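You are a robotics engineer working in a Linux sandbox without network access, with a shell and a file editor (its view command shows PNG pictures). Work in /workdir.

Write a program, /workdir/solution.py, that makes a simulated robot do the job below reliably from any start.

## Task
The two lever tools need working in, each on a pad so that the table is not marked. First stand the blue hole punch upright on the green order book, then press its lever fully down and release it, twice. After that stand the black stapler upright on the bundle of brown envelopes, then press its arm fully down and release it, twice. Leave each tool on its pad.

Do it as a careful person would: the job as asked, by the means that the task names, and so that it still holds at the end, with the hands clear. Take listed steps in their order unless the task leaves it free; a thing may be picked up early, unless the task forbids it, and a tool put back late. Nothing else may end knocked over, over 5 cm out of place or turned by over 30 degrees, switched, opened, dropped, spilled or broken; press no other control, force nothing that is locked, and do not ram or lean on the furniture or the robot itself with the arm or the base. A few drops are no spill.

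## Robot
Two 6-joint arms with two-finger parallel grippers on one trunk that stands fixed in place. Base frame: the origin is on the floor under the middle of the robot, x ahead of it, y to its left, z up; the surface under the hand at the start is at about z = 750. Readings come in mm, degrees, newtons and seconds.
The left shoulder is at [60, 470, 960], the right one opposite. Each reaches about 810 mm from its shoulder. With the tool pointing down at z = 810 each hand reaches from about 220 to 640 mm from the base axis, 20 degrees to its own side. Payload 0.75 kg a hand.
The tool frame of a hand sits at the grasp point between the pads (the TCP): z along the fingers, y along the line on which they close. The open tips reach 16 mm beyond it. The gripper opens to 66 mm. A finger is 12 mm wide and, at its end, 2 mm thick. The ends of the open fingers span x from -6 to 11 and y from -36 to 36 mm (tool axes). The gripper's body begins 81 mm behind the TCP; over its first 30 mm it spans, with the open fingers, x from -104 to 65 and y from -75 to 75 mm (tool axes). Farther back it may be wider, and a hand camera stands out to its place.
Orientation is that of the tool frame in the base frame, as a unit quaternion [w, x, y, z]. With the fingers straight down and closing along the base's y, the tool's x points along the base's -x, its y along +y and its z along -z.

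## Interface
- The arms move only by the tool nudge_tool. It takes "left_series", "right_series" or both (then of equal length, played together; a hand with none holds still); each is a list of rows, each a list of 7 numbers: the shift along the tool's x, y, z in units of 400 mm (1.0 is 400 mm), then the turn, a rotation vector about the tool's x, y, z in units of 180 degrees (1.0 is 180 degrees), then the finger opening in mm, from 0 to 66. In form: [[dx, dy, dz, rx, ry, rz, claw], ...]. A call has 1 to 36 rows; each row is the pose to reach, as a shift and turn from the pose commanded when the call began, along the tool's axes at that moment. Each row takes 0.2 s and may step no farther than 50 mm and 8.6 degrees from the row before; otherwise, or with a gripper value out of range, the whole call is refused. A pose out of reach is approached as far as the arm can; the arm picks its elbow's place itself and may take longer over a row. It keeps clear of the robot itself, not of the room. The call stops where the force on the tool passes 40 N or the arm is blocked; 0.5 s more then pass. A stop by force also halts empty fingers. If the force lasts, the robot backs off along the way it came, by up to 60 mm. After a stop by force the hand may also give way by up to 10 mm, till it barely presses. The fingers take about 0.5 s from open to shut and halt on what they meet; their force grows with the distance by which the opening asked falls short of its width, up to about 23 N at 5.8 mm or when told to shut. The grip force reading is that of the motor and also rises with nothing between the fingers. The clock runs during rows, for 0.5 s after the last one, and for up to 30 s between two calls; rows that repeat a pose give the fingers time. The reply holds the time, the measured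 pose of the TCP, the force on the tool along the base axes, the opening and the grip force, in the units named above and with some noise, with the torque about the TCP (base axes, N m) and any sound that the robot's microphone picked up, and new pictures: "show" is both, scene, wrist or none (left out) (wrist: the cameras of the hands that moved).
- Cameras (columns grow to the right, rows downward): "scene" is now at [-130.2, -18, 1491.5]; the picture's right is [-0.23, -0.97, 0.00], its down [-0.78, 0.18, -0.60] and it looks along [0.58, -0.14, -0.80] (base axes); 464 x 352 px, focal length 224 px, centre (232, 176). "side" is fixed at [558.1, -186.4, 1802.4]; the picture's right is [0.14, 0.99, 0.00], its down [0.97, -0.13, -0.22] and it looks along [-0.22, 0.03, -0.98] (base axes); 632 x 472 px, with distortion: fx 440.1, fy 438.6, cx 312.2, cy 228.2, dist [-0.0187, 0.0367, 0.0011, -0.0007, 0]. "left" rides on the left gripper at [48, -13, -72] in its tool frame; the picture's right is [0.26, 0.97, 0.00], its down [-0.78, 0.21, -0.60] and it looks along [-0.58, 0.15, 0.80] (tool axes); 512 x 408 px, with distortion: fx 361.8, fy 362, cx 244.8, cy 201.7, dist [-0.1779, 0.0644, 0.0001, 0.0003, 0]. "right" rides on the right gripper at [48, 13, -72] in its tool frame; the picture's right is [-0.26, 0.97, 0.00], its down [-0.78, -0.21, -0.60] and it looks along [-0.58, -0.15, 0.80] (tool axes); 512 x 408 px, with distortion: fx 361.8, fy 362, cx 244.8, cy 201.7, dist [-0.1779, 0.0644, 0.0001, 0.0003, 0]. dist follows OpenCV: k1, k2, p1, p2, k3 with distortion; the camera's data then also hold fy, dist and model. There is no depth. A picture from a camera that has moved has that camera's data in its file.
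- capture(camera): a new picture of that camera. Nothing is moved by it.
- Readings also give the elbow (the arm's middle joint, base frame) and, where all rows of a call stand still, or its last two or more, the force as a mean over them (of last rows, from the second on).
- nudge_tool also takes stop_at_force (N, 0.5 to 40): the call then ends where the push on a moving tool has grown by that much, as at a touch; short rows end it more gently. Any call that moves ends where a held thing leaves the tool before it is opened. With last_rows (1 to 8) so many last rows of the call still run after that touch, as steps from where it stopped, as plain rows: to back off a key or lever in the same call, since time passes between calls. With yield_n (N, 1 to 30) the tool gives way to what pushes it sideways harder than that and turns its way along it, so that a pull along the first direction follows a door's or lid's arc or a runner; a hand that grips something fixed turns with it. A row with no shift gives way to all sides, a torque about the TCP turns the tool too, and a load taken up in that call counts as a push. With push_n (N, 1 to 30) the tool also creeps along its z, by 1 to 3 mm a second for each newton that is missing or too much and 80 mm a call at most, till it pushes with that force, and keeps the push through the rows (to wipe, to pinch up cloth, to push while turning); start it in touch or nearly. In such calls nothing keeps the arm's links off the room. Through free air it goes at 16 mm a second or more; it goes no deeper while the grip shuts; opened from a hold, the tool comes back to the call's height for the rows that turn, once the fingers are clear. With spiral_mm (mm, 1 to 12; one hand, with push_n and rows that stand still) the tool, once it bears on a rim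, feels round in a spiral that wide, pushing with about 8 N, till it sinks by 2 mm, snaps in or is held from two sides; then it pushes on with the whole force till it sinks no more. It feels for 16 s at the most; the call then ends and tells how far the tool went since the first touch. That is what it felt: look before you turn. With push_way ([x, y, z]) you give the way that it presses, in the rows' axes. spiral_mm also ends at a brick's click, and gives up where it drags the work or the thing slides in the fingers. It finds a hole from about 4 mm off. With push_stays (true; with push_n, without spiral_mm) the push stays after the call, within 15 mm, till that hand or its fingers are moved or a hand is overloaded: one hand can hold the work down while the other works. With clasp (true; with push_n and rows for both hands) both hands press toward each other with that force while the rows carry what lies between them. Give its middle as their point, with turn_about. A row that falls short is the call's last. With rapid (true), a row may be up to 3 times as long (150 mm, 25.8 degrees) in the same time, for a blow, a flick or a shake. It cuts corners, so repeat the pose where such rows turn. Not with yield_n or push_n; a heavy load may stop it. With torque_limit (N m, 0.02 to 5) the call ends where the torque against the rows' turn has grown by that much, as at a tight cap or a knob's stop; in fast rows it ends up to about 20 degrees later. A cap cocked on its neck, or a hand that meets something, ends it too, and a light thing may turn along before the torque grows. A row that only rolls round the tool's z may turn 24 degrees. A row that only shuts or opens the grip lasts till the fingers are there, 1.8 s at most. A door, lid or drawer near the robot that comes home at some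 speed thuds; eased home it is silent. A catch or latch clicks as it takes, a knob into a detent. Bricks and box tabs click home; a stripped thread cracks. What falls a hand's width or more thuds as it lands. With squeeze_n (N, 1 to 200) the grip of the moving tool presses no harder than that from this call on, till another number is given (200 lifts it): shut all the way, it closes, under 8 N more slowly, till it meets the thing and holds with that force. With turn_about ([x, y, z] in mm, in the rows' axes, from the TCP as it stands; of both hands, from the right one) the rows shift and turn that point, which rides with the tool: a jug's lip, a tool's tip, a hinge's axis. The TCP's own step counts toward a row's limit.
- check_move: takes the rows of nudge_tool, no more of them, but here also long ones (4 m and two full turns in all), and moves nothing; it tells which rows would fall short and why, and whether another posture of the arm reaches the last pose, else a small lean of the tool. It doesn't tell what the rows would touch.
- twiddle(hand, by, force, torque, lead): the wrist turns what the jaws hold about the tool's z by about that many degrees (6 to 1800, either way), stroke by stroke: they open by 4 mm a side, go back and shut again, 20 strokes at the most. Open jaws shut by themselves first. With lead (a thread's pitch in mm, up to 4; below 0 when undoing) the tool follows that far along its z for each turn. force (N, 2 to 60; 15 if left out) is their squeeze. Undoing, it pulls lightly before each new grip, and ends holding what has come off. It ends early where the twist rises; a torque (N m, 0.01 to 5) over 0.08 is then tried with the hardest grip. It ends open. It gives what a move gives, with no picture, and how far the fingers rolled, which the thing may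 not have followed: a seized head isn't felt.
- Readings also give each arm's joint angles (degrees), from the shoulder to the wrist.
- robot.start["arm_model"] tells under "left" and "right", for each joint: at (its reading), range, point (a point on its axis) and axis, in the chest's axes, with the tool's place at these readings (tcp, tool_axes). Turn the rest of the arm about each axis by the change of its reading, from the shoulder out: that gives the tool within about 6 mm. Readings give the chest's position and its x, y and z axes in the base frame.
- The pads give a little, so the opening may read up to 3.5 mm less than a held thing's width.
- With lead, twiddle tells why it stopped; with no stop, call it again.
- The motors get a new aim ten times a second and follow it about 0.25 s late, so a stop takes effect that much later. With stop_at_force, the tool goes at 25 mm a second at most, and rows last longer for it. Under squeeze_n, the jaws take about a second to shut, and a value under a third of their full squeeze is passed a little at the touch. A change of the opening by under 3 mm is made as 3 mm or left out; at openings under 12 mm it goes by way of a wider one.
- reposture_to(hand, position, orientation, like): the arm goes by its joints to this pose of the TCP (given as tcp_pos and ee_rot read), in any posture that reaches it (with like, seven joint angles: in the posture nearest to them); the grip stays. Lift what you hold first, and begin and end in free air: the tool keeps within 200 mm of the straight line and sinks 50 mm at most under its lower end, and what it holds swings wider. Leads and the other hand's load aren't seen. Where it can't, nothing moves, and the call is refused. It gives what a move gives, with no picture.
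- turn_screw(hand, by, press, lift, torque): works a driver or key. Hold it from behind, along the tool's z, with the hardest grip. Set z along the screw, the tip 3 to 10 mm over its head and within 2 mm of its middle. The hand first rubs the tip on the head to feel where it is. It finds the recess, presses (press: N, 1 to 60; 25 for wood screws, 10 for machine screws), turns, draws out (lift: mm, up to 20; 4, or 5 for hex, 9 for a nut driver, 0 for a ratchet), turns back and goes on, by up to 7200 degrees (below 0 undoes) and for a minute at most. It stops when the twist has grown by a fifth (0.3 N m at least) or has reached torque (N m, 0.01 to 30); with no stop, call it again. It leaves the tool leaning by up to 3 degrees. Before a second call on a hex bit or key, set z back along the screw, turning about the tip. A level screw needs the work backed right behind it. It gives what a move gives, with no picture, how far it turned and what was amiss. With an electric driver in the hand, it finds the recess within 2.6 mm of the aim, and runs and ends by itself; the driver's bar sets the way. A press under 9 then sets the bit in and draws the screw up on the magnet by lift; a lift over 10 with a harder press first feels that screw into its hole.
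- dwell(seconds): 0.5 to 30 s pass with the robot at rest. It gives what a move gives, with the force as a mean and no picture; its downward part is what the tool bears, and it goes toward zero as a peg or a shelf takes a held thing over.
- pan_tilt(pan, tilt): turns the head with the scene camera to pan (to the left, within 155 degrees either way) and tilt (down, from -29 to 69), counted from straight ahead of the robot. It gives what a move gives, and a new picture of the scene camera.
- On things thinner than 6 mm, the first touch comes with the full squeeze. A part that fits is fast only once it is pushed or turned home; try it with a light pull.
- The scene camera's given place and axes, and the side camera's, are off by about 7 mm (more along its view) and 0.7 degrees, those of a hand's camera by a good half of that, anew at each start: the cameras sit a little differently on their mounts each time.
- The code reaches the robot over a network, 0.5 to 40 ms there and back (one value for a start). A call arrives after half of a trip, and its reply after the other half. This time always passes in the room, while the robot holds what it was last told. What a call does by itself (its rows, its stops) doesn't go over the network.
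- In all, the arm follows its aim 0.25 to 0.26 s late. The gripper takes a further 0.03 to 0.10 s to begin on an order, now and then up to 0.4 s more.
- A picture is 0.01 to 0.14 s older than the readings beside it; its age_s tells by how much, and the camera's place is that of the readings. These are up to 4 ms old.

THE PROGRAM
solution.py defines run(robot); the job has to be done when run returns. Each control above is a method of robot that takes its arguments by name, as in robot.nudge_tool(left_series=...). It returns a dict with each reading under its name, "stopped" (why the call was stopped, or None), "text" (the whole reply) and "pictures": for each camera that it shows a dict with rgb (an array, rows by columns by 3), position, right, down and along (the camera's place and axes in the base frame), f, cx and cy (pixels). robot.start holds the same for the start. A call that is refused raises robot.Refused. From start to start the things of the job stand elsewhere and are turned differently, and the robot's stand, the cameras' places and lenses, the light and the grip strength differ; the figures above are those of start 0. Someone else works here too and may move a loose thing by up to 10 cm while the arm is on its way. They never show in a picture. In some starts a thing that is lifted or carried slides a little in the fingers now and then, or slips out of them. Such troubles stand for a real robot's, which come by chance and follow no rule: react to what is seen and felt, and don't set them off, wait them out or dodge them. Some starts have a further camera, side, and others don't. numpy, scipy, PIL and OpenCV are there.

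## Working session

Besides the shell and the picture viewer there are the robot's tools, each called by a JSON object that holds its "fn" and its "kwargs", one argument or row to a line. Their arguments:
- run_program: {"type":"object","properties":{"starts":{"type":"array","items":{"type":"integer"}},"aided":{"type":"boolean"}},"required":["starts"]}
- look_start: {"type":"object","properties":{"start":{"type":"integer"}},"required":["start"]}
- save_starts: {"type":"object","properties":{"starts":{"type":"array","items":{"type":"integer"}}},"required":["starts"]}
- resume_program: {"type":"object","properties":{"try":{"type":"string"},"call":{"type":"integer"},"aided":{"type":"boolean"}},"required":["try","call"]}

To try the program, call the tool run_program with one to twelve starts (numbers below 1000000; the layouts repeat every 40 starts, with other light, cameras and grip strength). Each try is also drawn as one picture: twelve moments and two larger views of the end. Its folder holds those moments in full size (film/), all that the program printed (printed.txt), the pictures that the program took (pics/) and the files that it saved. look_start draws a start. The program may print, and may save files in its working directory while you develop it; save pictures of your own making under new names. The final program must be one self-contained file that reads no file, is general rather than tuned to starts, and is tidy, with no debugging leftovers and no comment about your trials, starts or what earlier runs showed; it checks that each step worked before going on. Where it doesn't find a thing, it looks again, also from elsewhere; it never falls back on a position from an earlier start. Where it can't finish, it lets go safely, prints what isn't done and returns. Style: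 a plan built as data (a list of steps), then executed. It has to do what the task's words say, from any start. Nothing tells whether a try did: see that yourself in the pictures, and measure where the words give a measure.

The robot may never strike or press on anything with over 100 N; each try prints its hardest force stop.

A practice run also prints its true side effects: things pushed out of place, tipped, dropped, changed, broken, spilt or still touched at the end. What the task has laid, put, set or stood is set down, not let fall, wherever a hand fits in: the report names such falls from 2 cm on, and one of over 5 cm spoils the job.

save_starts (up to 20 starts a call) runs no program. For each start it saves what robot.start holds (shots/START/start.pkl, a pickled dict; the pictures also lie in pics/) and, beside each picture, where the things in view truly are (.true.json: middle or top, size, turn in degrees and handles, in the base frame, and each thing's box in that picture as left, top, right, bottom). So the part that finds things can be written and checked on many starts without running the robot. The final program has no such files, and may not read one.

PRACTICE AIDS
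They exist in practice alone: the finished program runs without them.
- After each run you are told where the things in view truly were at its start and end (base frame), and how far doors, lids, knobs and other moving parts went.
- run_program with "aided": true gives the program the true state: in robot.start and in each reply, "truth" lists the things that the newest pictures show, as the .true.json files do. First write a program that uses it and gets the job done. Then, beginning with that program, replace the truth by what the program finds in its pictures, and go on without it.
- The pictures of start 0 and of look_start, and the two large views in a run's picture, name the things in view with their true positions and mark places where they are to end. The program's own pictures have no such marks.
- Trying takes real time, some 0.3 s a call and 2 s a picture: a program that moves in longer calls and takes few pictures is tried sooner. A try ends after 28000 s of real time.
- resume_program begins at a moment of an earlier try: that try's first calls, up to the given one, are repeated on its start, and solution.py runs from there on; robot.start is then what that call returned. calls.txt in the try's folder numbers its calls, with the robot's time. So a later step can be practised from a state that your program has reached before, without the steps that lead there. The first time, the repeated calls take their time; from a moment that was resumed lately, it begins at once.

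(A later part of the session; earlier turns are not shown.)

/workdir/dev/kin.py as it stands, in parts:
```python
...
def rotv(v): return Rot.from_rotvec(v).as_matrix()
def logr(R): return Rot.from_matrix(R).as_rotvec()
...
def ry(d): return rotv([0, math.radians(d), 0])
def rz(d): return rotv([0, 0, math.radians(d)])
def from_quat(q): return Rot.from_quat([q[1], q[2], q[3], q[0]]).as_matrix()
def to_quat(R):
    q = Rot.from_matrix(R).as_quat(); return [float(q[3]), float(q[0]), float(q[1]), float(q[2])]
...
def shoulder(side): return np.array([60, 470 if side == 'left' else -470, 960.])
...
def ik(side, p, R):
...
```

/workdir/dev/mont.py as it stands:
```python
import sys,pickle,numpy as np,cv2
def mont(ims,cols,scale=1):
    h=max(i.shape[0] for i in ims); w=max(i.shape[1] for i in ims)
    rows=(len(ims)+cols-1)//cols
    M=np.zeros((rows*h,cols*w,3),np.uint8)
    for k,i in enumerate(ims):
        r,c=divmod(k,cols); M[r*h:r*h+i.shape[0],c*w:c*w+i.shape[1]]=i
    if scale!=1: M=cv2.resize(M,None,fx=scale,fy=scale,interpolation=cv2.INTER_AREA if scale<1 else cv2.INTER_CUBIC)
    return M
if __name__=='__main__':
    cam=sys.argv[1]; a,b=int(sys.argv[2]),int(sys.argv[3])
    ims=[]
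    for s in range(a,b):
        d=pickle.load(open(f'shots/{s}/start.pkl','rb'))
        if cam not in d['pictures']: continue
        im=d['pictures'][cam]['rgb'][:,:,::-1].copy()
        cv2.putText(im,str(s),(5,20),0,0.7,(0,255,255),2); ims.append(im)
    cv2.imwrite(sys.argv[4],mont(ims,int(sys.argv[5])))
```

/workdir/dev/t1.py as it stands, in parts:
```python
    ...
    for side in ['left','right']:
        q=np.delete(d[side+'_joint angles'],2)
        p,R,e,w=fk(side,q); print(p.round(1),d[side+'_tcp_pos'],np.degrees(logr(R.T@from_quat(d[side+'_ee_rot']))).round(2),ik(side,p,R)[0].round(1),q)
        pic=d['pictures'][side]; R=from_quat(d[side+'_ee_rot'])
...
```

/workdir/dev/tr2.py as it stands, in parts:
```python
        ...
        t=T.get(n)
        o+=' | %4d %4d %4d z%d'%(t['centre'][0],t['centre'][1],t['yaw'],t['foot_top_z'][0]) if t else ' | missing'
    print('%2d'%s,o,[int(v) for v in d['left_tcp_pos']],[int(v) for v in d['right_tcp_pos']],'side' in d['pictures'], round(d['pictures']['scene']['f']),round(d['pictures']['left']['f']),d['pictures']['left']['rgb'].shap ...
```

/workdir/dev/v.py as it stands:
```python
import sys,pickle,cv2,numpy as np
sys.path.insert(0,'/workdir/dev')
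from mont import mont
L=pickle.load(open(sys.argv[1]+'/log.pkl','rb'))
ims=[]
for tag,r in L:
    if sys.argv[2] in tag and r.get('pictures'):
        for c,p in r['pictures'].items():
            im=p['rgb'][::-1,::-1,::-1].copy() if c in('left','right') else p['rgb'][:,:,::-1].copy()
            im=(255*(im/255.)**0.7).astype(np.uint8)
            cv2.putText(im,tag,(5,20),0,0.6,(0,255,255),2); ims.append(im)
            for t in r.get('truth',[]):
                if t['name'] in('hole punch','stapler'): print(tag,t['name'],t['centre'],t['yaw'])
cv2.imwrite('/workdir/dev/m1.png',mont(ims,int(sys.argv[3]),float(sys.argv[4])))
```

View /workdir/dev/m1.png

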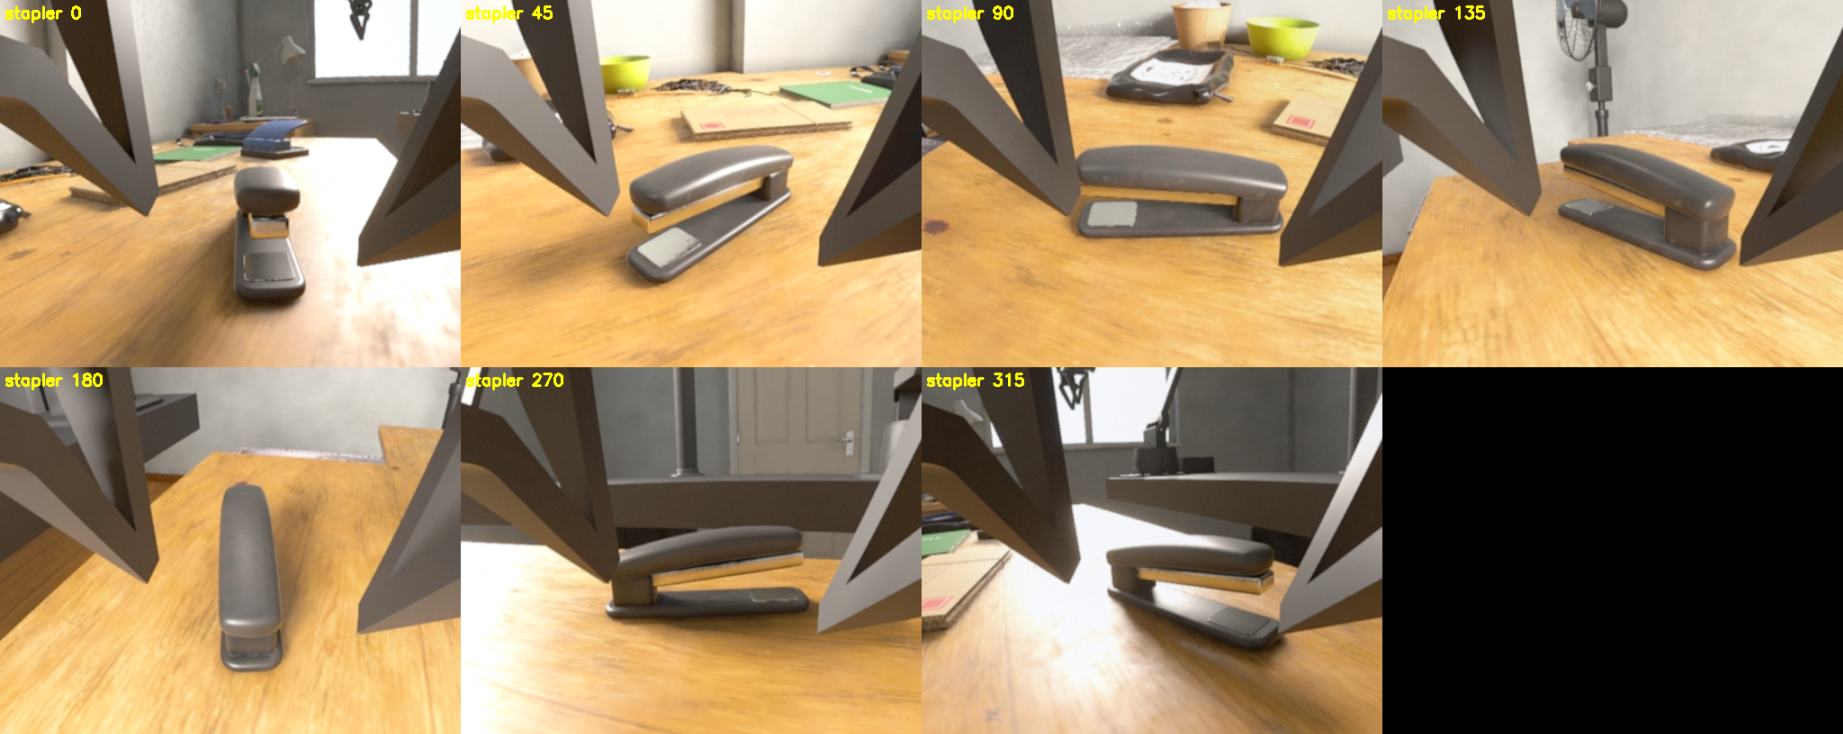

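View /workdir/dev/m2.png

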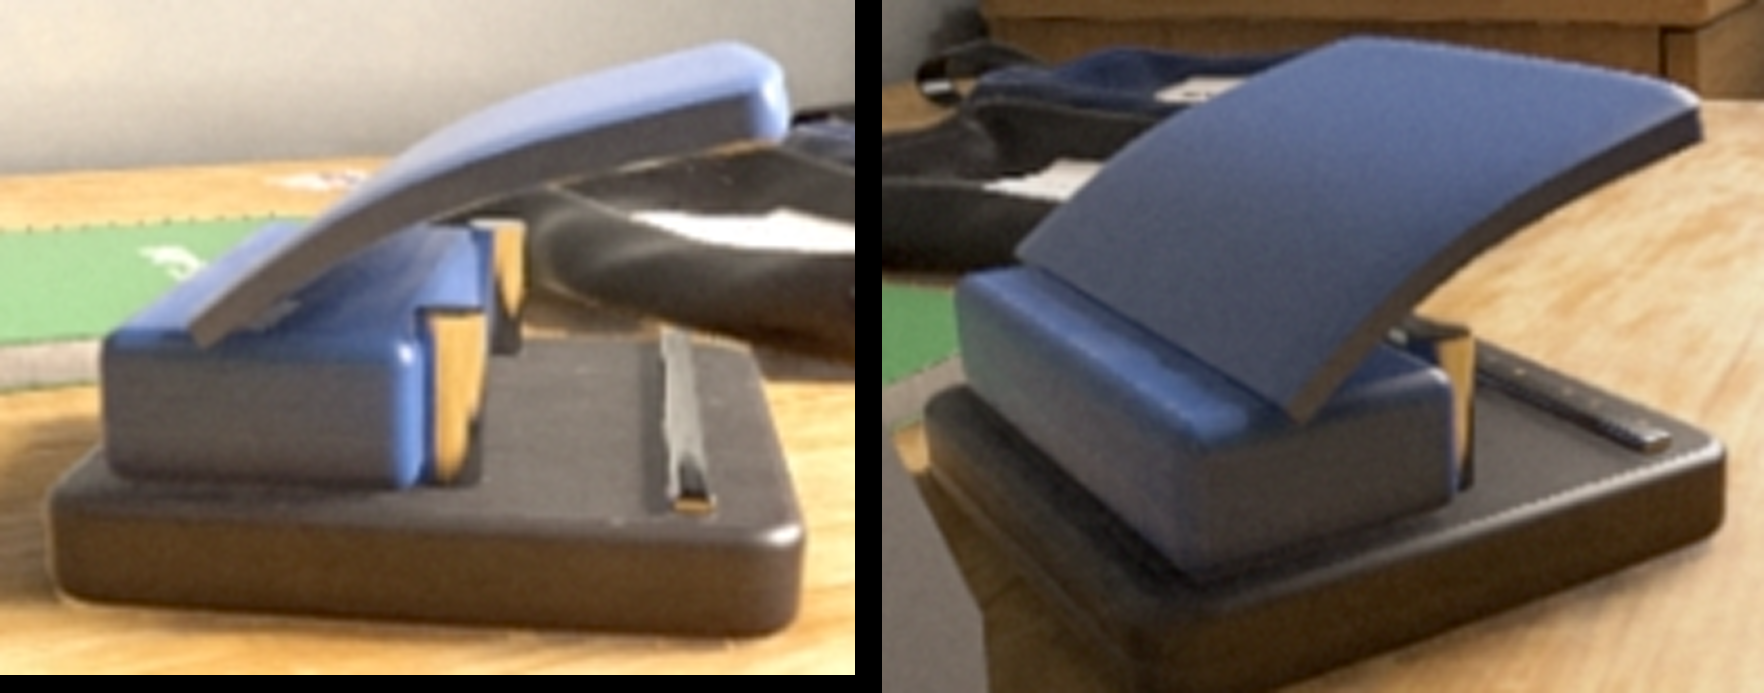

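```bash
cd /workdir; cat > dev/fit0.py <<'E'
import sys,pickle; sys.path.insert(0,'/workdir/dev')
from kin import *
from scipy.optimize import least_squares
L=pickle.load(open('runs/003_start2/log.pkl','rb'))
pic={t:(r['pictures'],{x['name']:x for x in r['truth']}) for t,r in L if t.startswith(('hole','stapler'))}
def proj(p,X,d):
    R=np.c_[p['right'],p['down'],p['along']]; R=rotv(d[3:])@R; Y=(X-(p['position']+d[:3]))@R
    x=Y[:,:2]/Y[:,2:]; r=(x**2).sum(1,keepdims=True); x=x*(1+p['dist'][0]*r+p['dist'][1]*r*r)
    return x*[p['f'],p['fy']]+[p['cx'],p['cy']]
def uz(pts,x0,y0,k,off=0):
    a=(np.array(pts,float)-[off,0]+.5)/k-.5+[x0,y0]; return np.array([511,407])-a
# params: hb, hx, hy0, hy1, hz, lx, ly0, lz0, ly1, lz1
def run():
    p1,t1=pic['hole punch 0'];p2,t2=pic['hole punch 315'];p1=p1['right'];p2=p2['right']
    W=lambda t,X:np.array(X,float)@rz(t['hole punch']['yaw']).T+[*t['hole punch']['centre'][:2],750]
    def res(v):
        hb,hx,hy0,hy1,hz,lx,ly0,lz0,ly1,lz1=v[12:]
        A=[([-55,52.5,0],(52,600)),([-55,-52.5,0],(800,637)),([-55,52.5,hb],(52,490)),([-55,-52.5,hb],(803,530)),([55,-52,hb],(745,345)),
           ([-hx,hy1,hz],(102,340)),([-hx,hy0,hz],(420,338)),([-hx,hy1,hb],(105,478)),([-hx,hy0,hb],(420,488)),([-lx,ly0,lz0],(188,330)),([-lx,ly1,lz1],(745,92)),([lx,ly1,lz1],(690,42))]
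        B=[([-56,-51,0],(1722,535)),([-56,-51,hb],(1722,445)),([56,51,hb],(925,395)),([56,51,0],(930,480)),([-hx+1,hy1-1,hz],(1200,450)),([hx,hy1,hz],(955,278)),([-hx,hy0,hz],(1450,372)),
           ([-lx,ly0,lz0],(1288,408)),([lx,ly0,lz0],(1015,255)),([-lx,ly1,lz1],(1700,108)),([lx,ly1,lz1],(1370,36))]
        r1=proj(p1,W(t1,[a for a,b in A]),v[:6])-uz([b for a,b in A],175,110,4.5)
        r2=proj(p2,W(t2,[a for a,b in B]),v[6:12])-uz([b for a,b in B],130,125,4.2,882)
        return np.r_[r1.ravel(),r2.ravel(),v[:3]/10,v[6:9]/10]
    s=least_squares(res,np.r_[np.zeros(12),15,50,5,47,35,50,35,37,-45,72],x_scale=[1]*3+[.01]*3+[1]*3+[.01]*3+[1]*10)
    v=s.x; print(v[:3],np.degrees(v[3:6]),v[6:9],np.degrees(v[9:12])); print(v[12:].round(1)); print(s.fun.round(1))
    for q in [(188,330),(300,240),(450,168),(600,122),(745,92),(205,347),(320,258),(460,205),(610,168),(750,137),(790,110)]:
        f=least_squares(lambda w:(proj(p1,W(t1,[[-v[17],*w]]),v[:6])-uz([q],175,110,4.5)).ravel(),[0,50]); print(q,f.x.round(1))
run()
E
python3 dev/fit0.py
```

```text
[ 6.01209981  5.66617367 -0.85668503] [ 1.00849375  1.03192927 -1.42802439] [17.70876074  0.20157975  4.52902286] [ 1.56210483  2.70251445 -1.94444102]
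[ 16.8  46.7   0.7  45.8  38.6  49.5  32.4  41.1 -43.5  74.8]
[-1.1 -1.4  1.9 -0.1  0.7 -1.6  0.7  1.5  2.4  1.  -0.1  1.   0.8 -1.
 -1.2 -0.6  0.8 -0.8 -0.1  1.3 -1.5  1.6 -3.3 -1.1 -1.2 -0.5 -2.7 -0.9
 -0.   1.8 -1.2  2.9  1.6  2.  -0.1 -1.6 -2.1 -1.   0.3 -1.  -0.6 -0.2
  1.8 -0.3  4.5 -1.1  0.6  0.6 -0.1  1.8  0.   0.5]
(188, 330) [32.5 40.3]
(300, 240) [16.3 53.2]
(450, 168) [-4.1 63.2]
(600, 122) [-23.9  69.6]
(745, 92) [-42.7  73.9]
(205, 347) [30.1 37.9]
(320, 258) [13.6 50.7]
(460, 205) [-5.5 58.3]
(610, 168) [-25.4  63.6]
(750, 137) [-43.6  68. ]
(790, 110) [-48.6  71.7]
```

```bash
cd /workdir; cat > dev/mot.py <<'E'
from kin import *
import pickle
np.set_printoptions(suppress=True,linewidth=200)
class Rob:
    def __init__(s, robot):
        s.r = robot; s.last = robot.start; s.claw = {'left':66,'right':66}; s.log=[]; s.truth={}
        s.cmd={k:s.pose(k) for k in ('left','right')}; s.quiet=False
        s.note(robot.start,'start')
    def note(s, rep, tag, side=None):
        s.last = rep
        if side and rep['stopped'] and 'commanded pose is now the measured' in rep['stopped']: s.cmd[side]=s.pose(side)
        rep['cmd']=dict(s.cmd); rep['side']=side; s.log.append((tag,rep))
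        for t in rep.get('truth',[]) or []: s.truth[t['name']] = t
        if side and not s.quiet: s.show(side,tag)
        return rep
    def pose(s, side): return np.array(s.last[side+'_tcp_pos']), from_quat(s.last[side+'_ee_rot'])
    def q(s, side): return np.delete(s.last[side+'_joint angles'],2)
    def near(s,side,p,R):
        so=ik(side,p,R); return min(so,key=lambda a:abs(a-s.q(side)).sum()) if so else None
    def show(s, side, tag=''):
        l=s.last; qc=s.near(side,*s.cmd[side])
        print(f"[{l['clock']:.1f}] {tag} p",l[side+'_tcp_pos'],'e',(s.pose(side)[0]-s.cmd[side][0]).round(1),'F',l[side+'_force'],'w',l[side+'_gripper_width'],'g',l[side+'_grasp_force'],'dq',None if qc is None else (s.q(side)-qc).round(1),l['stopped'] or '')
    def move(s, side, p, R=None, claw=None, step=35, turn=7, hold=1, tag='move', **kw):
        p0,R0 = s.cmd[side]
        if R is None: R=R0
        if claw is not None: s.claw[side]=claw
        d = R0.T@(np.array(p)-p0); r = logr(R0.T@R)
        n = int(max(1,math.ceil(np.linalg.norm(d)/step), math.ceil(math.degrees(np.linalg.norm(r))/turn)))
        rows=[[*(d*k/n/400),*(r*k/n/math.pi),s.claw[side]] for k in range(1,n+1)]
        rows+= [rows[-1]]*hold
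        rows=[[float(v) for v in r] for r in rows]
        assert len(rows)<=36
        rep=s.r.nudge_tool(**{side+'_series':rows},**kw); s.cmd[side]=(np.array(p,float),R)
        return s.note(rep,tag,side)
    def shift(s, side, d, **kw): return s.move(side, s.cmd[side][0]+d, **kw)
    def settle(s,side,p,R,n=4,tol=2):
        for i in range(n):
            p1,R1=s.pose(side); e=p-p1; r=logr(R@R1.T)
            if np.linalg.norm(e)<tol and np.linalg.norm(r)<.015: break
            s.move(side,s.cmd[side][0]+e,rotv(r)@s.cmd[side][1],tag='settle')
        p1,R1=s.pose(side); print('    settled',(p1-p).round(1),np.degrees(logr(R1@R.T)).round(1))
    def jump(s, side, p, R, q=None, tag='jump'):
        kw={}
        if q is not None: kw['like']=[float(v) for v in np.insert(q,2,0)]
        rep=s.r.reposture_to(hand=side, position=[float(v) for v in p], orientation=to_quat(R),**kw); s.cmd[side]=(np.array(p,float),R)
        return s.note(rep,tag,side)
    def cap(s, cam, tag='cap'):
        rep=s.r.capture(camera=cam)
        s.log.append((tag,rep))
        for t in rep.get('truth',[]) or []: s.truth[t['name']] = t
        return rep
    def tell(s,*names):
        for n in names:
            t=s.truth[n]; print('   TRUE',n,t['centre'],{k:t[k] for k in('yaw','tilt','foot_top_z','now','handles') if k in t})
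    def save(s): pickle.dump(s.log,open('log.pkl','wb'))
def pinch_R(head,pitch,flip):
    z=rz(head)@ry(pitch)@[1,0,0]; x=rz(head)@np.array([0,flip,0.]); return np.c_[x,np.cross(z,x),z]
E
cat > solution.py <<'E'
import sys; sys.path.insert(0,'/workdir/dev')
from mot import *
def run(robot):
    B=Rob(robot); side='right'
    try:
        B.jump('left',shoulder('left')+[230,0,90],ry(180))
        B.jump(side,np.array([300,-330,1000.]),ry(180))
        robot.dwell(seconds=3)
        for pitch in [18,35,50,65]:
            B.cap('side','top'); B.tell('hole punch')
            t=B.truth['hole punch']; o=np.array([*t['centre'][:2],750]); Rp=rz(t['yaw'])
            g=o+Rp@[0,-33,69.5]
            R=pinch_R(t['yaw']+90,pitch,1)
            pre=g-R[:,2]*60
            print('PITCH',pitch,ik(side,g,R))
            B.jump(side,pre+[0,0,80],R,ik(side,pre+[0,0,80],R)[0])
            B.move(side,pre,R,claw=50); B.settle(side,pre,R)
            B.cap(side,f'v pre {pitch}')
            B.shift(side,g-pre,step=15); B.settle(side,g,R)
            B.cap(side,f'v at {pitch}');B.tell('hole punch')
            B.shift(side,[0,0,0],claw=0,hold=3,tag='close')
            B.cap(side,f'v closed {pitch}');B.cap('side','top');B.tell('hole punch','hole punch lever')
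            for k in range(3):
                B.shift(side,[0,0,30],step=8,tag='lift'); B.cap('side','top');B.tell('hole punch')
            B.cap(side,f'v lifted {pitch}')
            robot.dwell(seconds=5);B.cap('side','top');B.tell('hole punch')
            for k in range(3):
                B.shift(side,[0,0,-30],step=8,tag='lower'); B.cap('side','top');B.tell('hole punch')
            B.shift(side,[0,0,0],claw=25,hold=3,tag='open'); B.shift(side,[0,0,0],claw=55,hold=3,tag='open')
            B.shift(side,-R[:,2]*70); B.shift(side,[0,0,80])
    finally: B.save()
E
```

```text
(no output)
```

{"fn": "run_program", "kwargs": {
  "starts": [3],
  "aided": true
}}

```text
start 3: the program ran to its end; ended at 134 s after 131 calls; force stops 2, the hardest at 40 N; side effects: none; picture: runs/004_start3/film.png
truly, at the start (base frame, mm): hole punch middle [473.0, -166.0, 769.0], turned -14.0 degrees; order book middle [676.0, -178.0, 756.0], turned -81.0 degrees; hole punch lever middle [470.0, -176.0, 808.0], turned to -0.0 degrees (shut 0.0, open 16.0); stapler middle [430.0, 253.0, 766.0], turned 152.0 degrees; bundle of envelopes middle [558.0, 78.0, 757.0], turned -24.0 degrees; stapler arm middle [429.0, 254.0, 791.0], turned to -0.0 degrees (shut 0.0, open 9.0)
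truly, at the end (base frame, mm): hole punch middle [471.0, -324.0, 769.0], turned -8.0 degrees; order book middle [676.0, -178.0, 756.0], turned -81.0 degrees; hole punch lever middle [469.0, -334.0, 808.0], turned to -0.0 degrees (shut 0.0, open 16.0); stapler middle [430.0, 253.0, 766.0], turned 152.0 degrees; bundle of envelopes middle [558.0, 78.0, 757.0], turned -24.0 degrees; stapler arm middle [429.0, 254.0, 791.0], turned to -0.0 degrees (shut 0.0, open 9.0); wave pouch middle [672.0, -381.0, 759.0], its own corners [[555.0, -310.0, 762.0], [559.0, -456.0, 766.0], [602.0, -477.0, 762.0], [856.0, -368.0, 762.0]], 96% lying open; owl pouch middle [726.0, -564.0, 759.0], its own corners [[614.0, -482.0, 762.0], [609.0, -628.0, 766.0], [648.0, -653.0, 761.0], [914.0, -569.0, 762.0]], 98% lying open
truly, parts that move: hole punch lever turns from 0 (shut) to 16 (open) degrees: -0 at the start, -0 to 4.1 on the way, -0 at the end; stapler arm turns from 0 (shut) to 9 (open) degrees: -0 at the start, -0 to -0 on the way, -0 at the end
69.0] {'yaw': -8.0, 'tilt': 0, 'foot_top_z': [750.0, 788.0]}
[112.0] close p [470.0, -280.0, 822.4] e [-1.7 -1.   0.7] F [-0.1, -2.6, 11.3] w 28.8 g 32.2 dq [-0.3 -0.1  0.2  0.6  0.5  0.5] 
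   TRUE hole punch [476.0, -249.0, 769.0] {'yaw': -7.0, 'tilt': 1, 'foot_top_z': [750.0, 789.0]}
   TRUE hole punch lever [474.0, -259.0, 809.0] {'now': -0.0, 'handles': [[471.0, -285.0, 823.0]]}
[113.7] lift p [466.9, -277.7, 838.4] e [ -4.8   1.3 -13.3] F [6.4, 3.9, -3.9] w 19.6 g 32.4 dq [0.1 1.8 0.  0.6 0.3 0.7] 
   TRUE hole punch [474.0, -248.0, 777.0] {'yaw': -9.0, 'tilt': 10, 'foot_top_z': [750.0, 805.0]}
[115.8] lift p [464.2, -278.5, 859.4] e [ -7.5   0.5 -22.3] F [0.5, 3.7, -10.1] w 13.6 g 33.0 dq [ 0.2  2.6  0.6  0.7 -0.3 -0.3] 
   TRUE hole punch [468.0, -264.0, 791.0] {'yaw': -8.0, 'tilt': 28, 'foot_top_z': [749.0, 832.0]}
[117.5] lift p [463.8, -281.1, 883.1] e [ -7.9  -2.1 -28.6] F [1.6, 1.3, -14.7] w 9.4 g 33.3 dq [-0.   3.1  0.9  0.1 -0.2 -0.6] 
   TRUE hole punch [464.0, -288.0, 812.0] {'yaw': -7.0, 'tilt': 49, 'foot_top_z': [760.0, 865.0]}
   TRUE hole punch [466.0, -289.0, 815.0] {'yaw': -7.0, 'tilt': 49, 'foot_top_z': [763.0, 868.0]}
[124.7] lower p [469.7, -280.6, 877.1] e [-2.  -1.6 -4.6] F [2.1, -0.1, 3.5] w 9.4 g 32.8 dq [-0.   0.6 -0.2 -0.5  0.6  0.3] 
   TRUE hole punch [473.0, -288.0, 806.0] {'yaw': -7.0, 'tilt': 49, 'foot_top_z': [752.0, 860.0]}
[126.3] lower p [474.7, -274.5, 871.2] e [ 3.   4.5 19.5] F [-4.3, -1.4, 26.6] w 9.4 g 32.8 dq [ 0.2 -1.9 -0.8  0.5  1.2  1.3] 
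   TRUE hole punch [476.0, -282.0, 803.0] {'yaw': -7.0, 'tilt': 54, 'foot_top_z': [749.0, 857.0]}
[127.5] lower p [475.6, -268.2, 871.2] e [0. 0. 0.] F [-5.6, -0.8, 4.7] w 10.4 g 32.8 dq [ 0.   0.  -0.  -0.   0.1  0. ] stopped in row 4 (right hand): the force on the tool passed its limit at 40 N (the readings are from after the stop); the commanded pose is now the measured one
   TRUE hole punch [476.0, -282.0, 803.0] {'yaw': -6.0, 'tilt': 55, 'foot_top_z': [749.0, 857.0]}
[129.3] open p [475.6, -268.6, 871.2] e [ 0.  -0.4  0. ] F [-3.1, -1.6, -0.8] w 25.4 g 0.7 dq [ 0.   0.  -0.1 -0.1  0.1  0. ] 
[130.8] open p [475.5, -268.8, 870.9] e [-0.1 -0.6 -0.3] F [-3.0, -1.2, -1.4] w 55.6 g 0.6 dq [ 0.   0.  -0.1 -0.3  0.1  0.1] 
[132.2] move p [467.3, -297.2, 920.4] e [ -4.2   0.3 -14.2] F [1.8, 1.7, -9.8] w 55.4 g 0.0 dq [ 0.2  1.4  0.6  0.  -0.4 -0.4] 
[133.5] move p [471.9, -297.2, 999.6] e [  0.4   0.3 -15. ] F [1.6, 0.8, -8.6] w 55.4 g 0.0 dq [ 0.1  1.6  0.4  0.  -0.4 -0.3]
```

```bash
cd /workdir; head -92 runs/004_start3/printed.txt | cut -c1-170 | sed 's/foot_top_z/z/; s/hole punch/P/'; python3 dev/v.py runs/004_start3 'v ' 4 0.85 >/dev/null
```

```text
[1.7] jump p [292.2, 468.8, 1045.7] e [ 2.2 -1.2 -4.3] F [11.3, -0.2, 7.3] w 66.0 g 0.1 dq [ 0.2  1.4 -0.4  0.1  0.2  0. ] 
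[3.4] jump p [300.6, -328.9, 992.8] e [ 0.6  1.1 -7.2] F [11.1, 6.9, 3.4] w 66.0 g 0.0 dq [ 0.1  1.8 -0.4  0.1  0.4  0.1] 
   TRUE P [473.0, -166.0, 769.0] {'yaw': -14.0, 'tilt': 0, 'z': [750.0, 788.0]}
PITCH 18 [array([ 13.72472909,  40.0190932 , 114.12647583, 107.37417184,  61.89855106, -64.04864877]), array([ 13.72472909,  40.0190932 , 114.12647583, -72.62582816, -61.
[9.5] jump p [449.4, -251.9, 917.8] e [-1.8  1.5 -0.2] F [-0.3, 1.7, 5.4] w 66.0 g 0.1 dq [ 0.3 -0.  -0.3 -0.9  0.   0.7] 
[10.8] move p [446.8, -254.2, 834.8] e [-4.4 -0.8 -3.2] F [-9.6, -0.1, 7.7] w 50.0 g 0.0 dq [-0.   0.1  0.5 -0.6 -0.2  0.2] 
[11.8] settle p [451.5, -254.1, 837.4] e [-4.1 -1.5 -3.9] F [-7.9, -1.0, 7.7] w 50.0 g 0.0 dq [-0.1  0.   0.7 -0.2 -0.5  0.2] 
    settled [ 0.3 -0.7 -0.6] [-0.   0.2 -0.3]
[13.5] move p [466.2, -198.4, 820.2] e [-3.2 -1.2 -2.5] F [-9.8, -4.2, 7.2] w 50.0 g 0.1 dq [-0.1  0.   0.6 -0.2 -0.1 -0. ] 
    settled [ 1.2 -0.4  0.7] [ 0.1 -0.2 -0.2]
   TRUE P [473.0, -166.0, 769.0] {'yaw': -14.0, 'tilt': 0, 'z': [750.0, 788.0]}
[15.1] close p [466.8, -197.4, 821.0] e [-2.6 -0.2 -1.7] F [-10.3, -4.6, 8.8] w 9.6 g 33.2 dq [0.  0.1 0.4 0.  0.1 0.6] 
   TRUE P [473.0, -166.0, 769.0] {'yaw': -14.0, 'tilt': 0, 'z': [750.0, 788.0]}
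   TRUE P lever [471.0, -176.0, 808.0] {'now': -0.0, 'handles': [[464.0, -202.0, 822.0]]}
[16.7] lift p [462.8, -198.7, 828.0] e [ -6.6  -1.5 -24.7] F [11.1, 2.5, -17.7] w 9.0 g 33.5 dq [ 0.   3.1 -0.1 -0.3 -0.1 -0. ] 
   TRUE P [469.0, -170.0, 774.0] {'yaw': -14.0, 'tilt': 4, 'z': [752.0, 797.0]}
[18.2] lift p [463.1, -198.2, 857.7] e [ -6.3  -1.  -25. ] F [11.3, 3.7, -16.6] w 9.0 g 32.3 dq [ 0.   3.1  0.  -0.4  0.1 -0.1] 
   TRUE P [469.0, -169.0, 804.0] {'yaw': -14.0, 'tilt': 4, 'z': [782.0, 827.0]}
[19.8] lift p [465.1, -198.2, 887.2] e [ -4.3  -1.  -25.5] F [11.7, 3.1, -16.6] w 9.0 g 33.0 dq [ 0.   3.1  0.1 -0.2 -0.1 -0.3] 
   TRUE P [472.0, -169.0, 834.0] {'yaw': -14.0, 'tilt': 3, 'z': [812.0, 857.0]}
   TRUE P [471.0, -170.0, 835.0] {'yaw': -14.0, 'tilt': 4, 'z': [812.0, 858.0]}
[26.9] lower p [466.3, -198.4, 876.1] e [-3.1 -1.2 -6.6] F [0.5, 1.1, 3.1] w 9.0 g 32.8 dq [ 0.   0.4  0.3 -0.6 -0.5  0.1] 
   TRUE P [474.0, -170.0, 823.0] {'yaw': -14.0, 'tilt': 4, 'z': [799.0, 847.0]}
[28.5] lower p [464.4, -199.1, 842.8] e [-5.  -1.9 -9.9] F [-10.9, -2.5, 5.0] w 9.0 g 33.3 dq [ 0.   0.7  0.6 -0.5 -0.7  0.2] 
   TRUE P [472.0, -171.0, 789.0] {'yaw': -14.0, 'tilt': 4, 'z': [765.0, 813.0]}
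[30.1] lower p [468.8, -200.1, 823.0] e [-0.6 -2.9  0.3] F [-11.6, -6.7, 15.3] w 9.0 g 33.3 dq [-0.4 -0.1  0.4  0.1  0.3  1. ] 
   TRUE P [474.0, -169.0, 770.0] {'yaw': -12.0, 'tilt': 2, 'z': [750.0, 791.0]}
[32.5] open p [468.9, -200.2, 822.7] e [-0.5 -3.  -0. ] F [-0.7, -1.2, 0.2] w 25.2 g 0.0 dq [-0.4  0.   0.4  0.1  0.3  1.2] 
[34.0] open p [468.8, -200.2, 822.6] e [-0.6 -3.  -0.1] F [0.1, 0.0, 0.0] w 55.2 g 0.2 dq [-0.4  0.   0.4  0.   0.3  1.2] 
[35.3] move p [446.4, -262.5, 826.3] e [ -6.9  -0.7 -18.1] F [10.4, 2.7, -12.6] w 55.2 g 0.0 dq [ 0.1  2.3  0.4  0.2 -0.4 -0.1] 
[36.7] move p [449.9, -261.6, 909.3] e [ -3.4   0.2 -15.1] F [11.4, 0.6, -9.1] w 55.2 g 0.0 dq [ 0.   2.1  0.2 -0.1  0.   0. ] 
   TRUE P [474.0, -170.0, 769.0] {'yaw': -11.0, 'tilt': 0, 'z': [750.0, 788.0]}
PITCH 35 [array([ 15.86919481,  33.49448318, 110.61292251,  87.15231565,  47.02240845, -44.37180799]), array([ 15.86919481,  33.49448318, 110.61292251, -92.84768435, -47.
[37.9] jump p [453.8, -253.1, 914.3] e [ -4.5  -2.5 -19.6] F [1.2, -1.3, -8.9] w 55.2 g 0.0 dq [-0.3  2.5  0.4 -0.   0.6 -0.2] 
[39.2] move p [456.6, -252.1, 852.8] e [-1.7 -1.5 -1.1] F [0.9, -0.1, 7.1] w 50.0 g 0.1 dq [-0.2  0.1 -0.1 -0.8  0.4  0.2] 
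[40.1] settle p [458.6, -251.7, 850.9] e [-1.5 -2.5 -4.1] F [1.8, -1.9, 3.4] w 50.0 g 0.1 dq [-0.3  0.5  0.  -0.6  0.1  0.1] 
[41.1] settle p [458.1, -250.3, 851.1] e [-1.7 -2.2 -6.9] F [3.8, -0.6, 0.4] w 50.0 g 0.1 dq [-0.2  0.8  0.2 -0.1 -0.3 -0.3] 
[42.0] settle p [455.9, -250.5, 850.3] e [ -4.1  -2.  -10.6] F [-4.6, -1.0, -1.2] w 50.0 g 0.1 dq [-0.1  1.1  0.3 -0.4 -0.3  0.3] 
[42.9] settle p [456.3, -250.3, 850.7] e [ -6.1  -1.7 -13.8] F [-2.9, -1.0, -3.8] w 50.0 g 0.1 dq [ 0.   1.4  0.4 -0.8 -0.3  0.9] 
    settled [-2.   0.3 -3.2] [-0.2  0.7 -0. ]
[44.5] move p [468.0, -202.9, 825.1] e [-3.8 -2.5 -5. ] F [-9.7, -4.3, 7.3] w 50.0 g 0.0 dq [-0.2  0.3  0.5 -0.3  0.1  0.3] 
[45.4] settle p [468.1, -201.8, 820.4] e [-3.4 -2.  -4.1] F [-11.9, -4.9, 6.4] w 50.0 g 0.1 dq [-0.1  0.2  0.5 -0.2 -0.1  0. ] 
    settled [0.4 0.6 0.9] [ 0.  -0.3  0.1]
   TRUE P [474.0, -170.0, 769.0] {'yaw': -11.0, 'tilt': 0, 'z': [750.0, 788.0]}
[47.0] close p [469.9, -199.6, 822.9] e [-1.6  0.2 -1.6] F [-6.9, -2.3, 8.1] w 14.4 g 33.0 dq [-0.   0.3  0.2  0.5  0.4  1. ] 
   TRUE P [474.0, -169.0, 770.0] {'yaw': -11.0, 'tilt': 1, 'z': [750.0, 790.0]}
   TRUE P lever [473.0, -178.0, 809.0] {'now': -0.0, 'handles': [[468.0, -204.0, 824.0]]}
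[48.6] lift p [467.3, -200.0, 836.1] e [ -4.2  -0.2 -18.4] F [5.6, 3.3, -8.3] w 10.8 g 33.2 dq [ 0.1  2.5 -0.1  0.5  0.1  0.4] 
   TRUE P [471.0, -177.0, 778.0] {'yaw': -11.0, 'tilt': 11, 'z': [750.0, 807.0]}
[50.1] lift p [464.9, -202.1, 857.1] e [ -6.6  -2.3 -27.4] F [12.0, 3.9, -15.0] w 9.0 g 32.6 dq [ 0.1  3.   0.4 -0.3 -0.5 -0.3] 
   TRUE P [467.0, -187.0, 796.0] {'yaw': -10.0, 'tilt': 21, 'z': [760.0, 833.0]}
[51.7] lift p [463.1, -202.5, 884.1] e [ -8.4  -2.7 -30.4] F [0.5, 1.3, -15.0] w 9.0 g 33.4 dq [ 0.1  3.   1.1 -0.2 -0.4 -0.3] 
   TRUE P [465.0, -187.0, 824.0] {'yaw': -10.0, 'tilt': 21, 'z': [787.0, 861.0]}
   TRUE P [466.0, -187.0, 826.0] {'yaw': -10.0, 'tilt': 21, 'z': [790.0, 863.0]}
[58.9] lower p [469.2, -200.5, 878.8] e [-2.3 -0.7 -5.7] F [2.0, 1.3, 2.8] w 9.0 g 32.5 dq [-0.   0.6 -0.1 -0.9  0.2  0.3] 
   TRUE P [473.0, -185.0, 819.0] {'yaw': -10.0, 'tilt': 20, 'z': [781.0, 856.0]}
[60.4] lower p [468.7, -200.7, 848.8] e [-2.8 -0.9 -5.7] F [-0.5, -0.4, 2.4] w 9.0 g 33.2 dq [-0.   0.7 -0.1 -0.9  0.2  0.4] 
   TRUE P [472.0, -185.0, 788.0] {'yaw': -10.0, 'tilt': 20, 'z': [750.0, 825.0]}
[62.0] lower p [477.1, -202.7, 842.5] e [ 5.6 -2.9 18. ] F [-15.3, -11.7, 27.5] w 9.2 g 33.3 dq [-0.8 -2.   0.1 -0.   0.8  0.8] 
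   TRUE P [478.0, -184.0, 783.0] {'yaw': -6.0, 'tilt': 17, 'z': [750.0, 816.0]}
[63.6] open p [472.2, -204.0, 821.8] e [ 0.7 -4.2 -2.7] F [-1.4, -3.3, 4.6] w 25.6 g 1.0 dq [-0.5  0.3  0.1 -0.3  0.   0.5] 
[65.9] open p [471.0, -204.4, 821.0] e [-0.5 -4.6 -3.5] F [-1.5, 0.1, 0.2] w 55.6 g 0.1 dq [-0.5  0.3  0.1 -0.9  0.   0.9] 
[67.3] move p [456.6, -257.0, 847.9] e [ -4.   -0.9 -16.7] F [12.3, 3.6, -10.4] w 55.6 g 0.0 dq [ 0.1  2.2 -0.1 -0.3 -0.3 -0.2] 
[68.6] move p [455.6, -257.0, 924.6] e [ -5.   -0.9 -20. ] F [0.2, 1.6, -9.9] w 55.6 g 0.1 dq [ 0.1  2.   0.8 -0.2 -0.3 -0. ] 
   TRUE P [476.0, -190.0, 769.0] {'yaw': -7.0, 'tilt': 0, 'z': [750.0, 788.0]}
PITCH 50 [array([ 16.82353135,  30.6985519 , 105.04146357,  59.33252358,  43.12789749, -20.94713964]), array([  16.82353135,   30.6985519 ,  105.04146357, -120.66747642, 
[69.8] jump p [464.1, -263.5, 929.7] e [ -3.2  -2.5 -15.8] F [-4.8, -1.1, -5.8] w 55.6 g 0.0 dq [-0.2  1.6  0.8  0.2 -0.3 -0.4] 
[71.2] move p [465.9, -262.7, 865.0] e [-1.4 -1.7 -0.5] F [2.3, -0.9, 6.4] w 50.4 g 0.1 dq [-0.1 -0.1  0.  -0.6  0.2  0.3] 
[72.1] settle p [466.1, -260.7, 863.9] e [-2.6 -1.3 -2. ] F [-1.3, -1.2, 4.7] w 50.4 g 0.0 dq [-0.  -0.   0.3 -0.7  0.1  0.4] 
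    settled [-1.2  0.3 -1.6] [-0.1  0.1  0.1]
[73.7] move p [467.9, -222.8, 815.6] e [-5.5 -1.7 -4.4] F [-10.4, -4.8, 6.2] w 50.4 g 0.1 dq [ 0.   0.1  0.7 -0.4  0.   0.1] 
[74.6] settle p [472.0, -222.0, 817.6] e [-5.4 -1.  -6.3] F [-9.8, -4.9, 4.1] w 50.4 g 0.1 dq [ 0.1  0.4  0.6 -0.3  0.   0.3] 
[75.5] settle p [472.3, -222.2, 817.6] e [-5.1 -0.4 -8.2] F [-8.9, -2.3, 1.5] w 50.4 g 0.1 dq [ 0.2  0.8  0.3 -0.4 -0.1  0.5] 
[76.5] settle p [473.1, -221.2, 818.3] e [-4.   1.1 -9.4] F [6.0, 1.9, 1.0] w 50.4 g 0.1 dq [ 0.3  1.1  0.  -0.2 -0.1 -0. ] 
[77.4] settle p [471.6, -223.6, 816.4] e [ -4.4   0.3 -12.5] F [4.5, 1.3, -2.2] w 50.4 g 0.0 dq [ 0.2  1.5  0.   0.1 -0.1 -0.4] 
    settled [-0.4 -0.8 -3.1] [-0.   0.1 -0. ]
   TRUE P [476.0, -190.0, 769.0] {'yaw': -7.0, 'tilt': 0, 'z': [750.0, 788.0]}
[79.0] close p [472.5, -221.8, 822.8] e [-3.5  2.1 -6.1] F [-0.5, 0.8, 3.4] w 20.6 g 32.8 dq [0.3 0.8 0.  0.4 0.1 1.1] 
   TRUE P [477.0, -190.0, 770.0] {'yaw': -7.0, 'tilt': 1, 'z': [750.0, 790.0]}
   TRUE P lever [475.0, -199.0, 809.0] {'now': -0.0, 'handles': [[472.0, -225.0, 824.0]]}
[81.1] lift p [468.5, -221.2, 842.6] e [ -7.5   2.7 -16.3] F [0.9, 3.2, -7.4] w 13.6 g 31.5 dq [ 0.6  1.8  0.4  0.5 -0.2  1. ] 
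   TRUE P [472.0, -199.0, 782.0] {'yaw': -8.0, 'tilt': 16, 'z': [750.0, 815.0]}
[83.2] lift p [466.6, -225.0, 860.5] e [ -9.4  -1.1 -28.4] F [0.9, 1.1, -13.4] w 9.0 g 30.8 dq [ 0.4  2.9  0.9 -0.4 -0.6 -0.1] 
   TRUE P [467.0, -221.0, 795.0] {'yaw': -6.0, 'tilt': 35, 'z': [749.0, 841.0]}
[84.7] lift p [468.1, -225.9, 888.1] e [ -7.9  -2.  -30.8] F [0.9, 1.4, -13.8] w 9.0 g 30.0 dq [ 0.3  3.   1.  -0.4 -0.5 -0.3] 
   TRUE P [469.0, -221.0, 823.0] {'yaw': -6.0, 'tilt': 35, 'z': [777.0, 869.0]}
   TRUE P [470.0, -221.0, 826.0] {'yaw': -6.0, 'tilt': 35, 'z': [780.0, 872.0]}
[91.9] lower p [473.2, -223.9, 883.5] e [-2.8  0.  -5.4] F [1.8, 0.1, 2.3] w 9.0 g 31.2 dq [ 0.2  0.6  0.  -0.7  0.3  0.3] 
   TRUE P [476.0, -219.0, 818.0] {'yaw': -6.0, 'tilt': 35, 'z': [771.0, 866.0]}
[93.5] lower p [476.0, -224.5, 860.3] e [ 0.  -0.6  1.4] F [3.7, -0.9, 9.3] w 9.0 g 30.2 dq [-0.1 -0.1 -0.1 -0.   0.3  0.6] 
   TRUE P [478.0, -220.0, 795.0] {'yaw': -6.0, 'tilt': 34, 'z': [749.0, 841.0]}
[95.1] lower p [479.0, -220.7, 860.4] e [0. 0. 0.] F [-6.0, -4.9, 4.5] w 9.6 g 31.1 dq [ 0.   0.1 -0.2 -0.   0.1  0. ] stopped in row 5 (right hand): the force on the too
```

View /workdir/dev/m1.png

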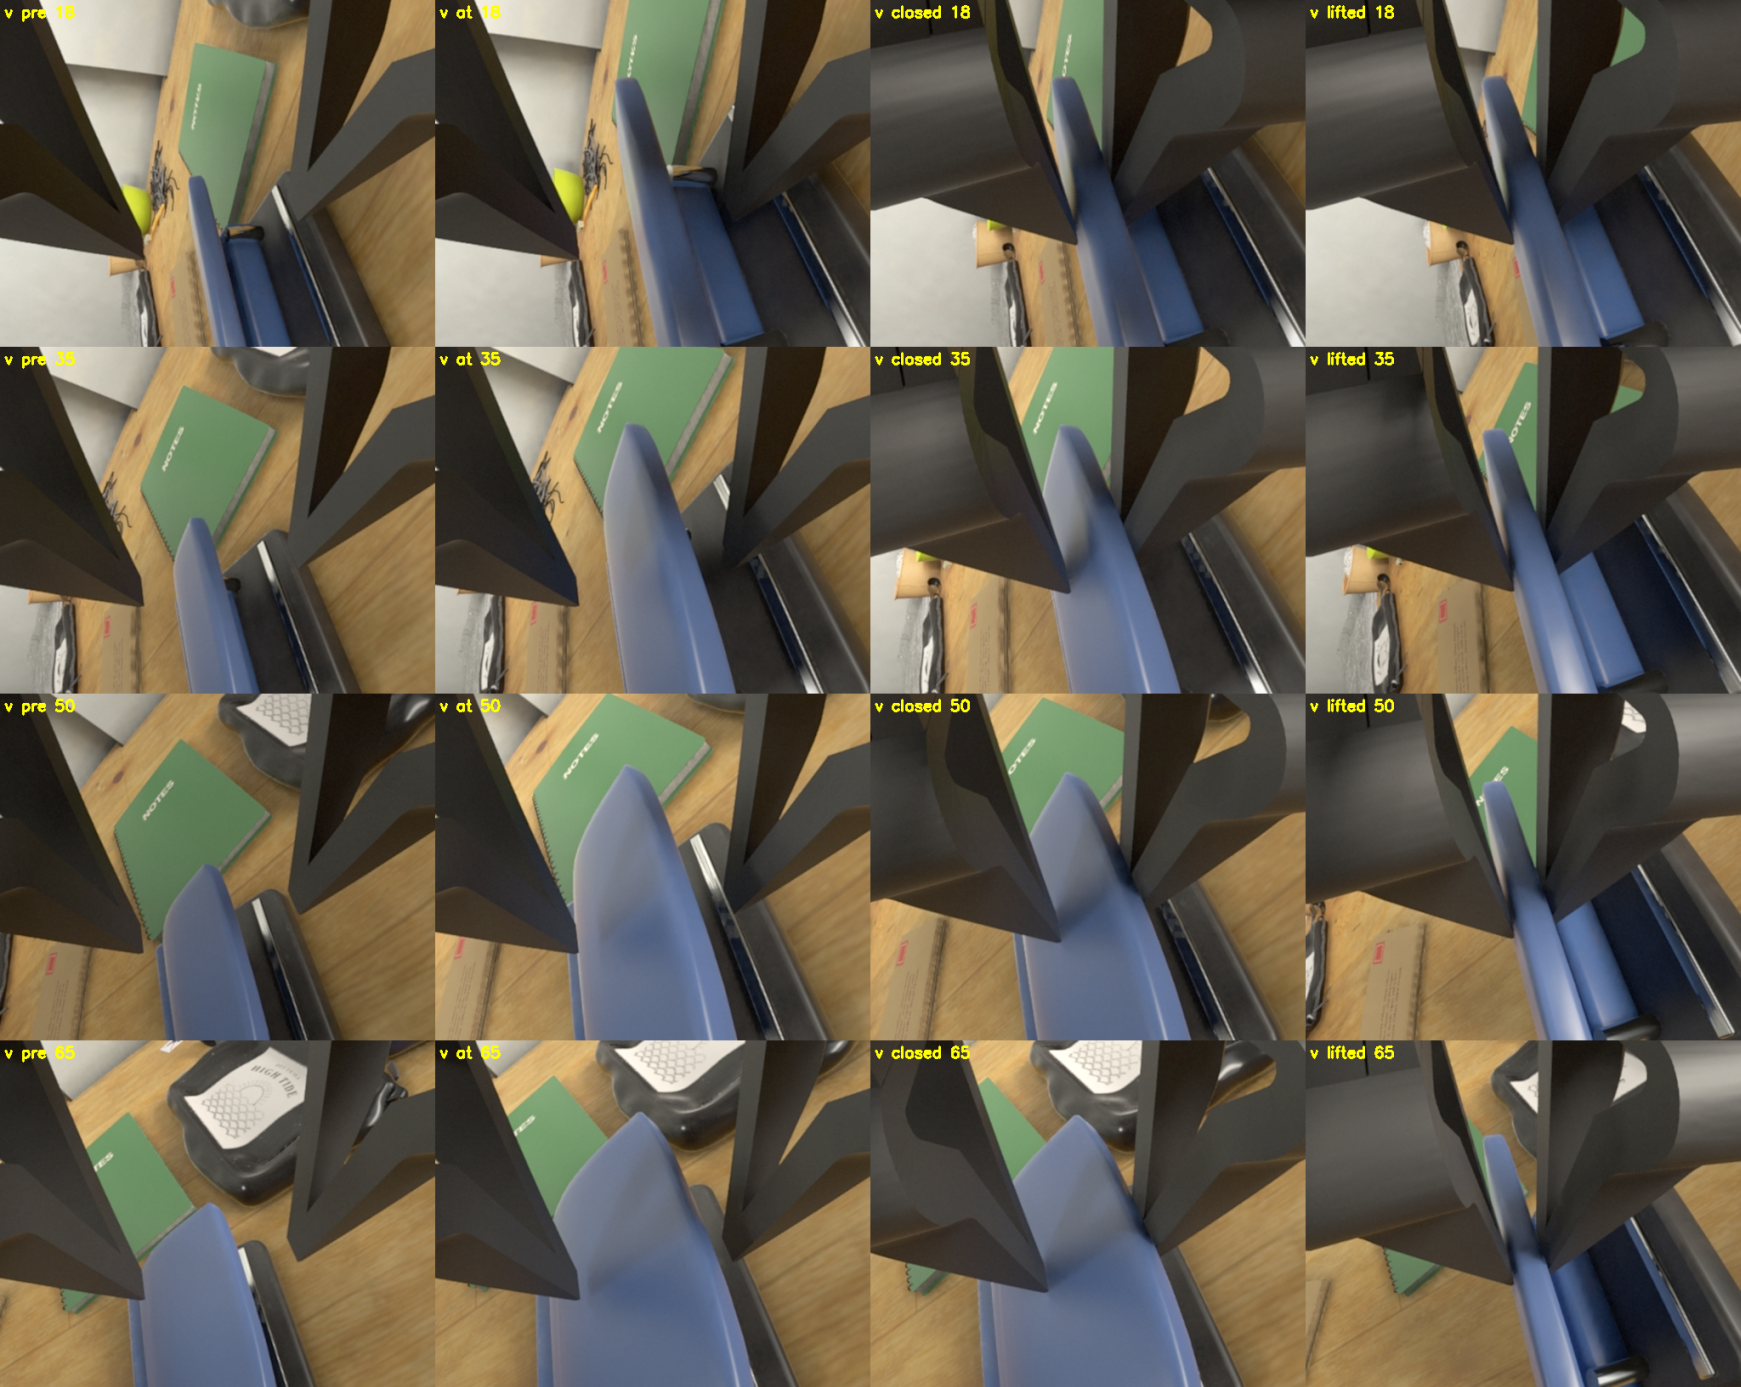

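```bash
cd /workdir; cat > solution.py <<'E'
import sys; sys.path.insert(0,'/workdir/dev')
from mot import *
def down_R(head,pitch):
    return rz(head)@ry(90+pitch)
def run(robot):
    B=Rob(robot)
    try:
        B.jump('left',shoulder('left')+[230,0,90],ry(180))
        B.jump('right',shoulder('right')+[230,0,90],ry(180))
        robot.dwell(seconds=3)
        for side,name,lev in [('right','hole punch','hole punch lever'),('left','stapler','stapler arm')]:
          for pitch in [90,50]:
            B.cap('side','top'); B.tell(name)
            h=np.array(B.truth[lev]['handles'][0]); d=h-shoulder(side); head=math.degrees(math.atan2(d[1],d[0]))
            R=down_R(head,pitch); g=h-R[:,2]*16
            print('PITCH',pitch)
            B.quiet=True
            B.jump(side,g+[0,0,80],R,ik(side,g+[0,0,80],R)[0])
            B.move(side,g+[0,0,20],R,claw=0,hold=3); B.settle(side,g+[0,0,20],R,n=2)
            B.cap(side,f'v pre {pitch}')
            for k in range(16):
                r=B.shift(side,[0,0,-8],hold=1); B.cap('side','top')
                t=B.truth[name]
                print(k,'tip',(B.pose(side)[0]-g).round(1),'e',(B.pose(side)[0]-B.cmd[side][0]).round(1),'F',r[side+'_force'],'lever',B.truth[lev]['now'],t['centre'],t['tilt'],(r['stopped'] or '')[:40],[l for l in r['text'].split('\n') if 'sound' in l or 'hear' in l])
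                if r['stopped']: break
            B.cap(side,f'v down {pitch}')
            B.move(side,g+[0,0,80])
          B.jump(side,shoulder(side)+[230,0,90],ry(180))
        print(r['text'])
    finally: B.save()
E
```

```text
(no output)
```

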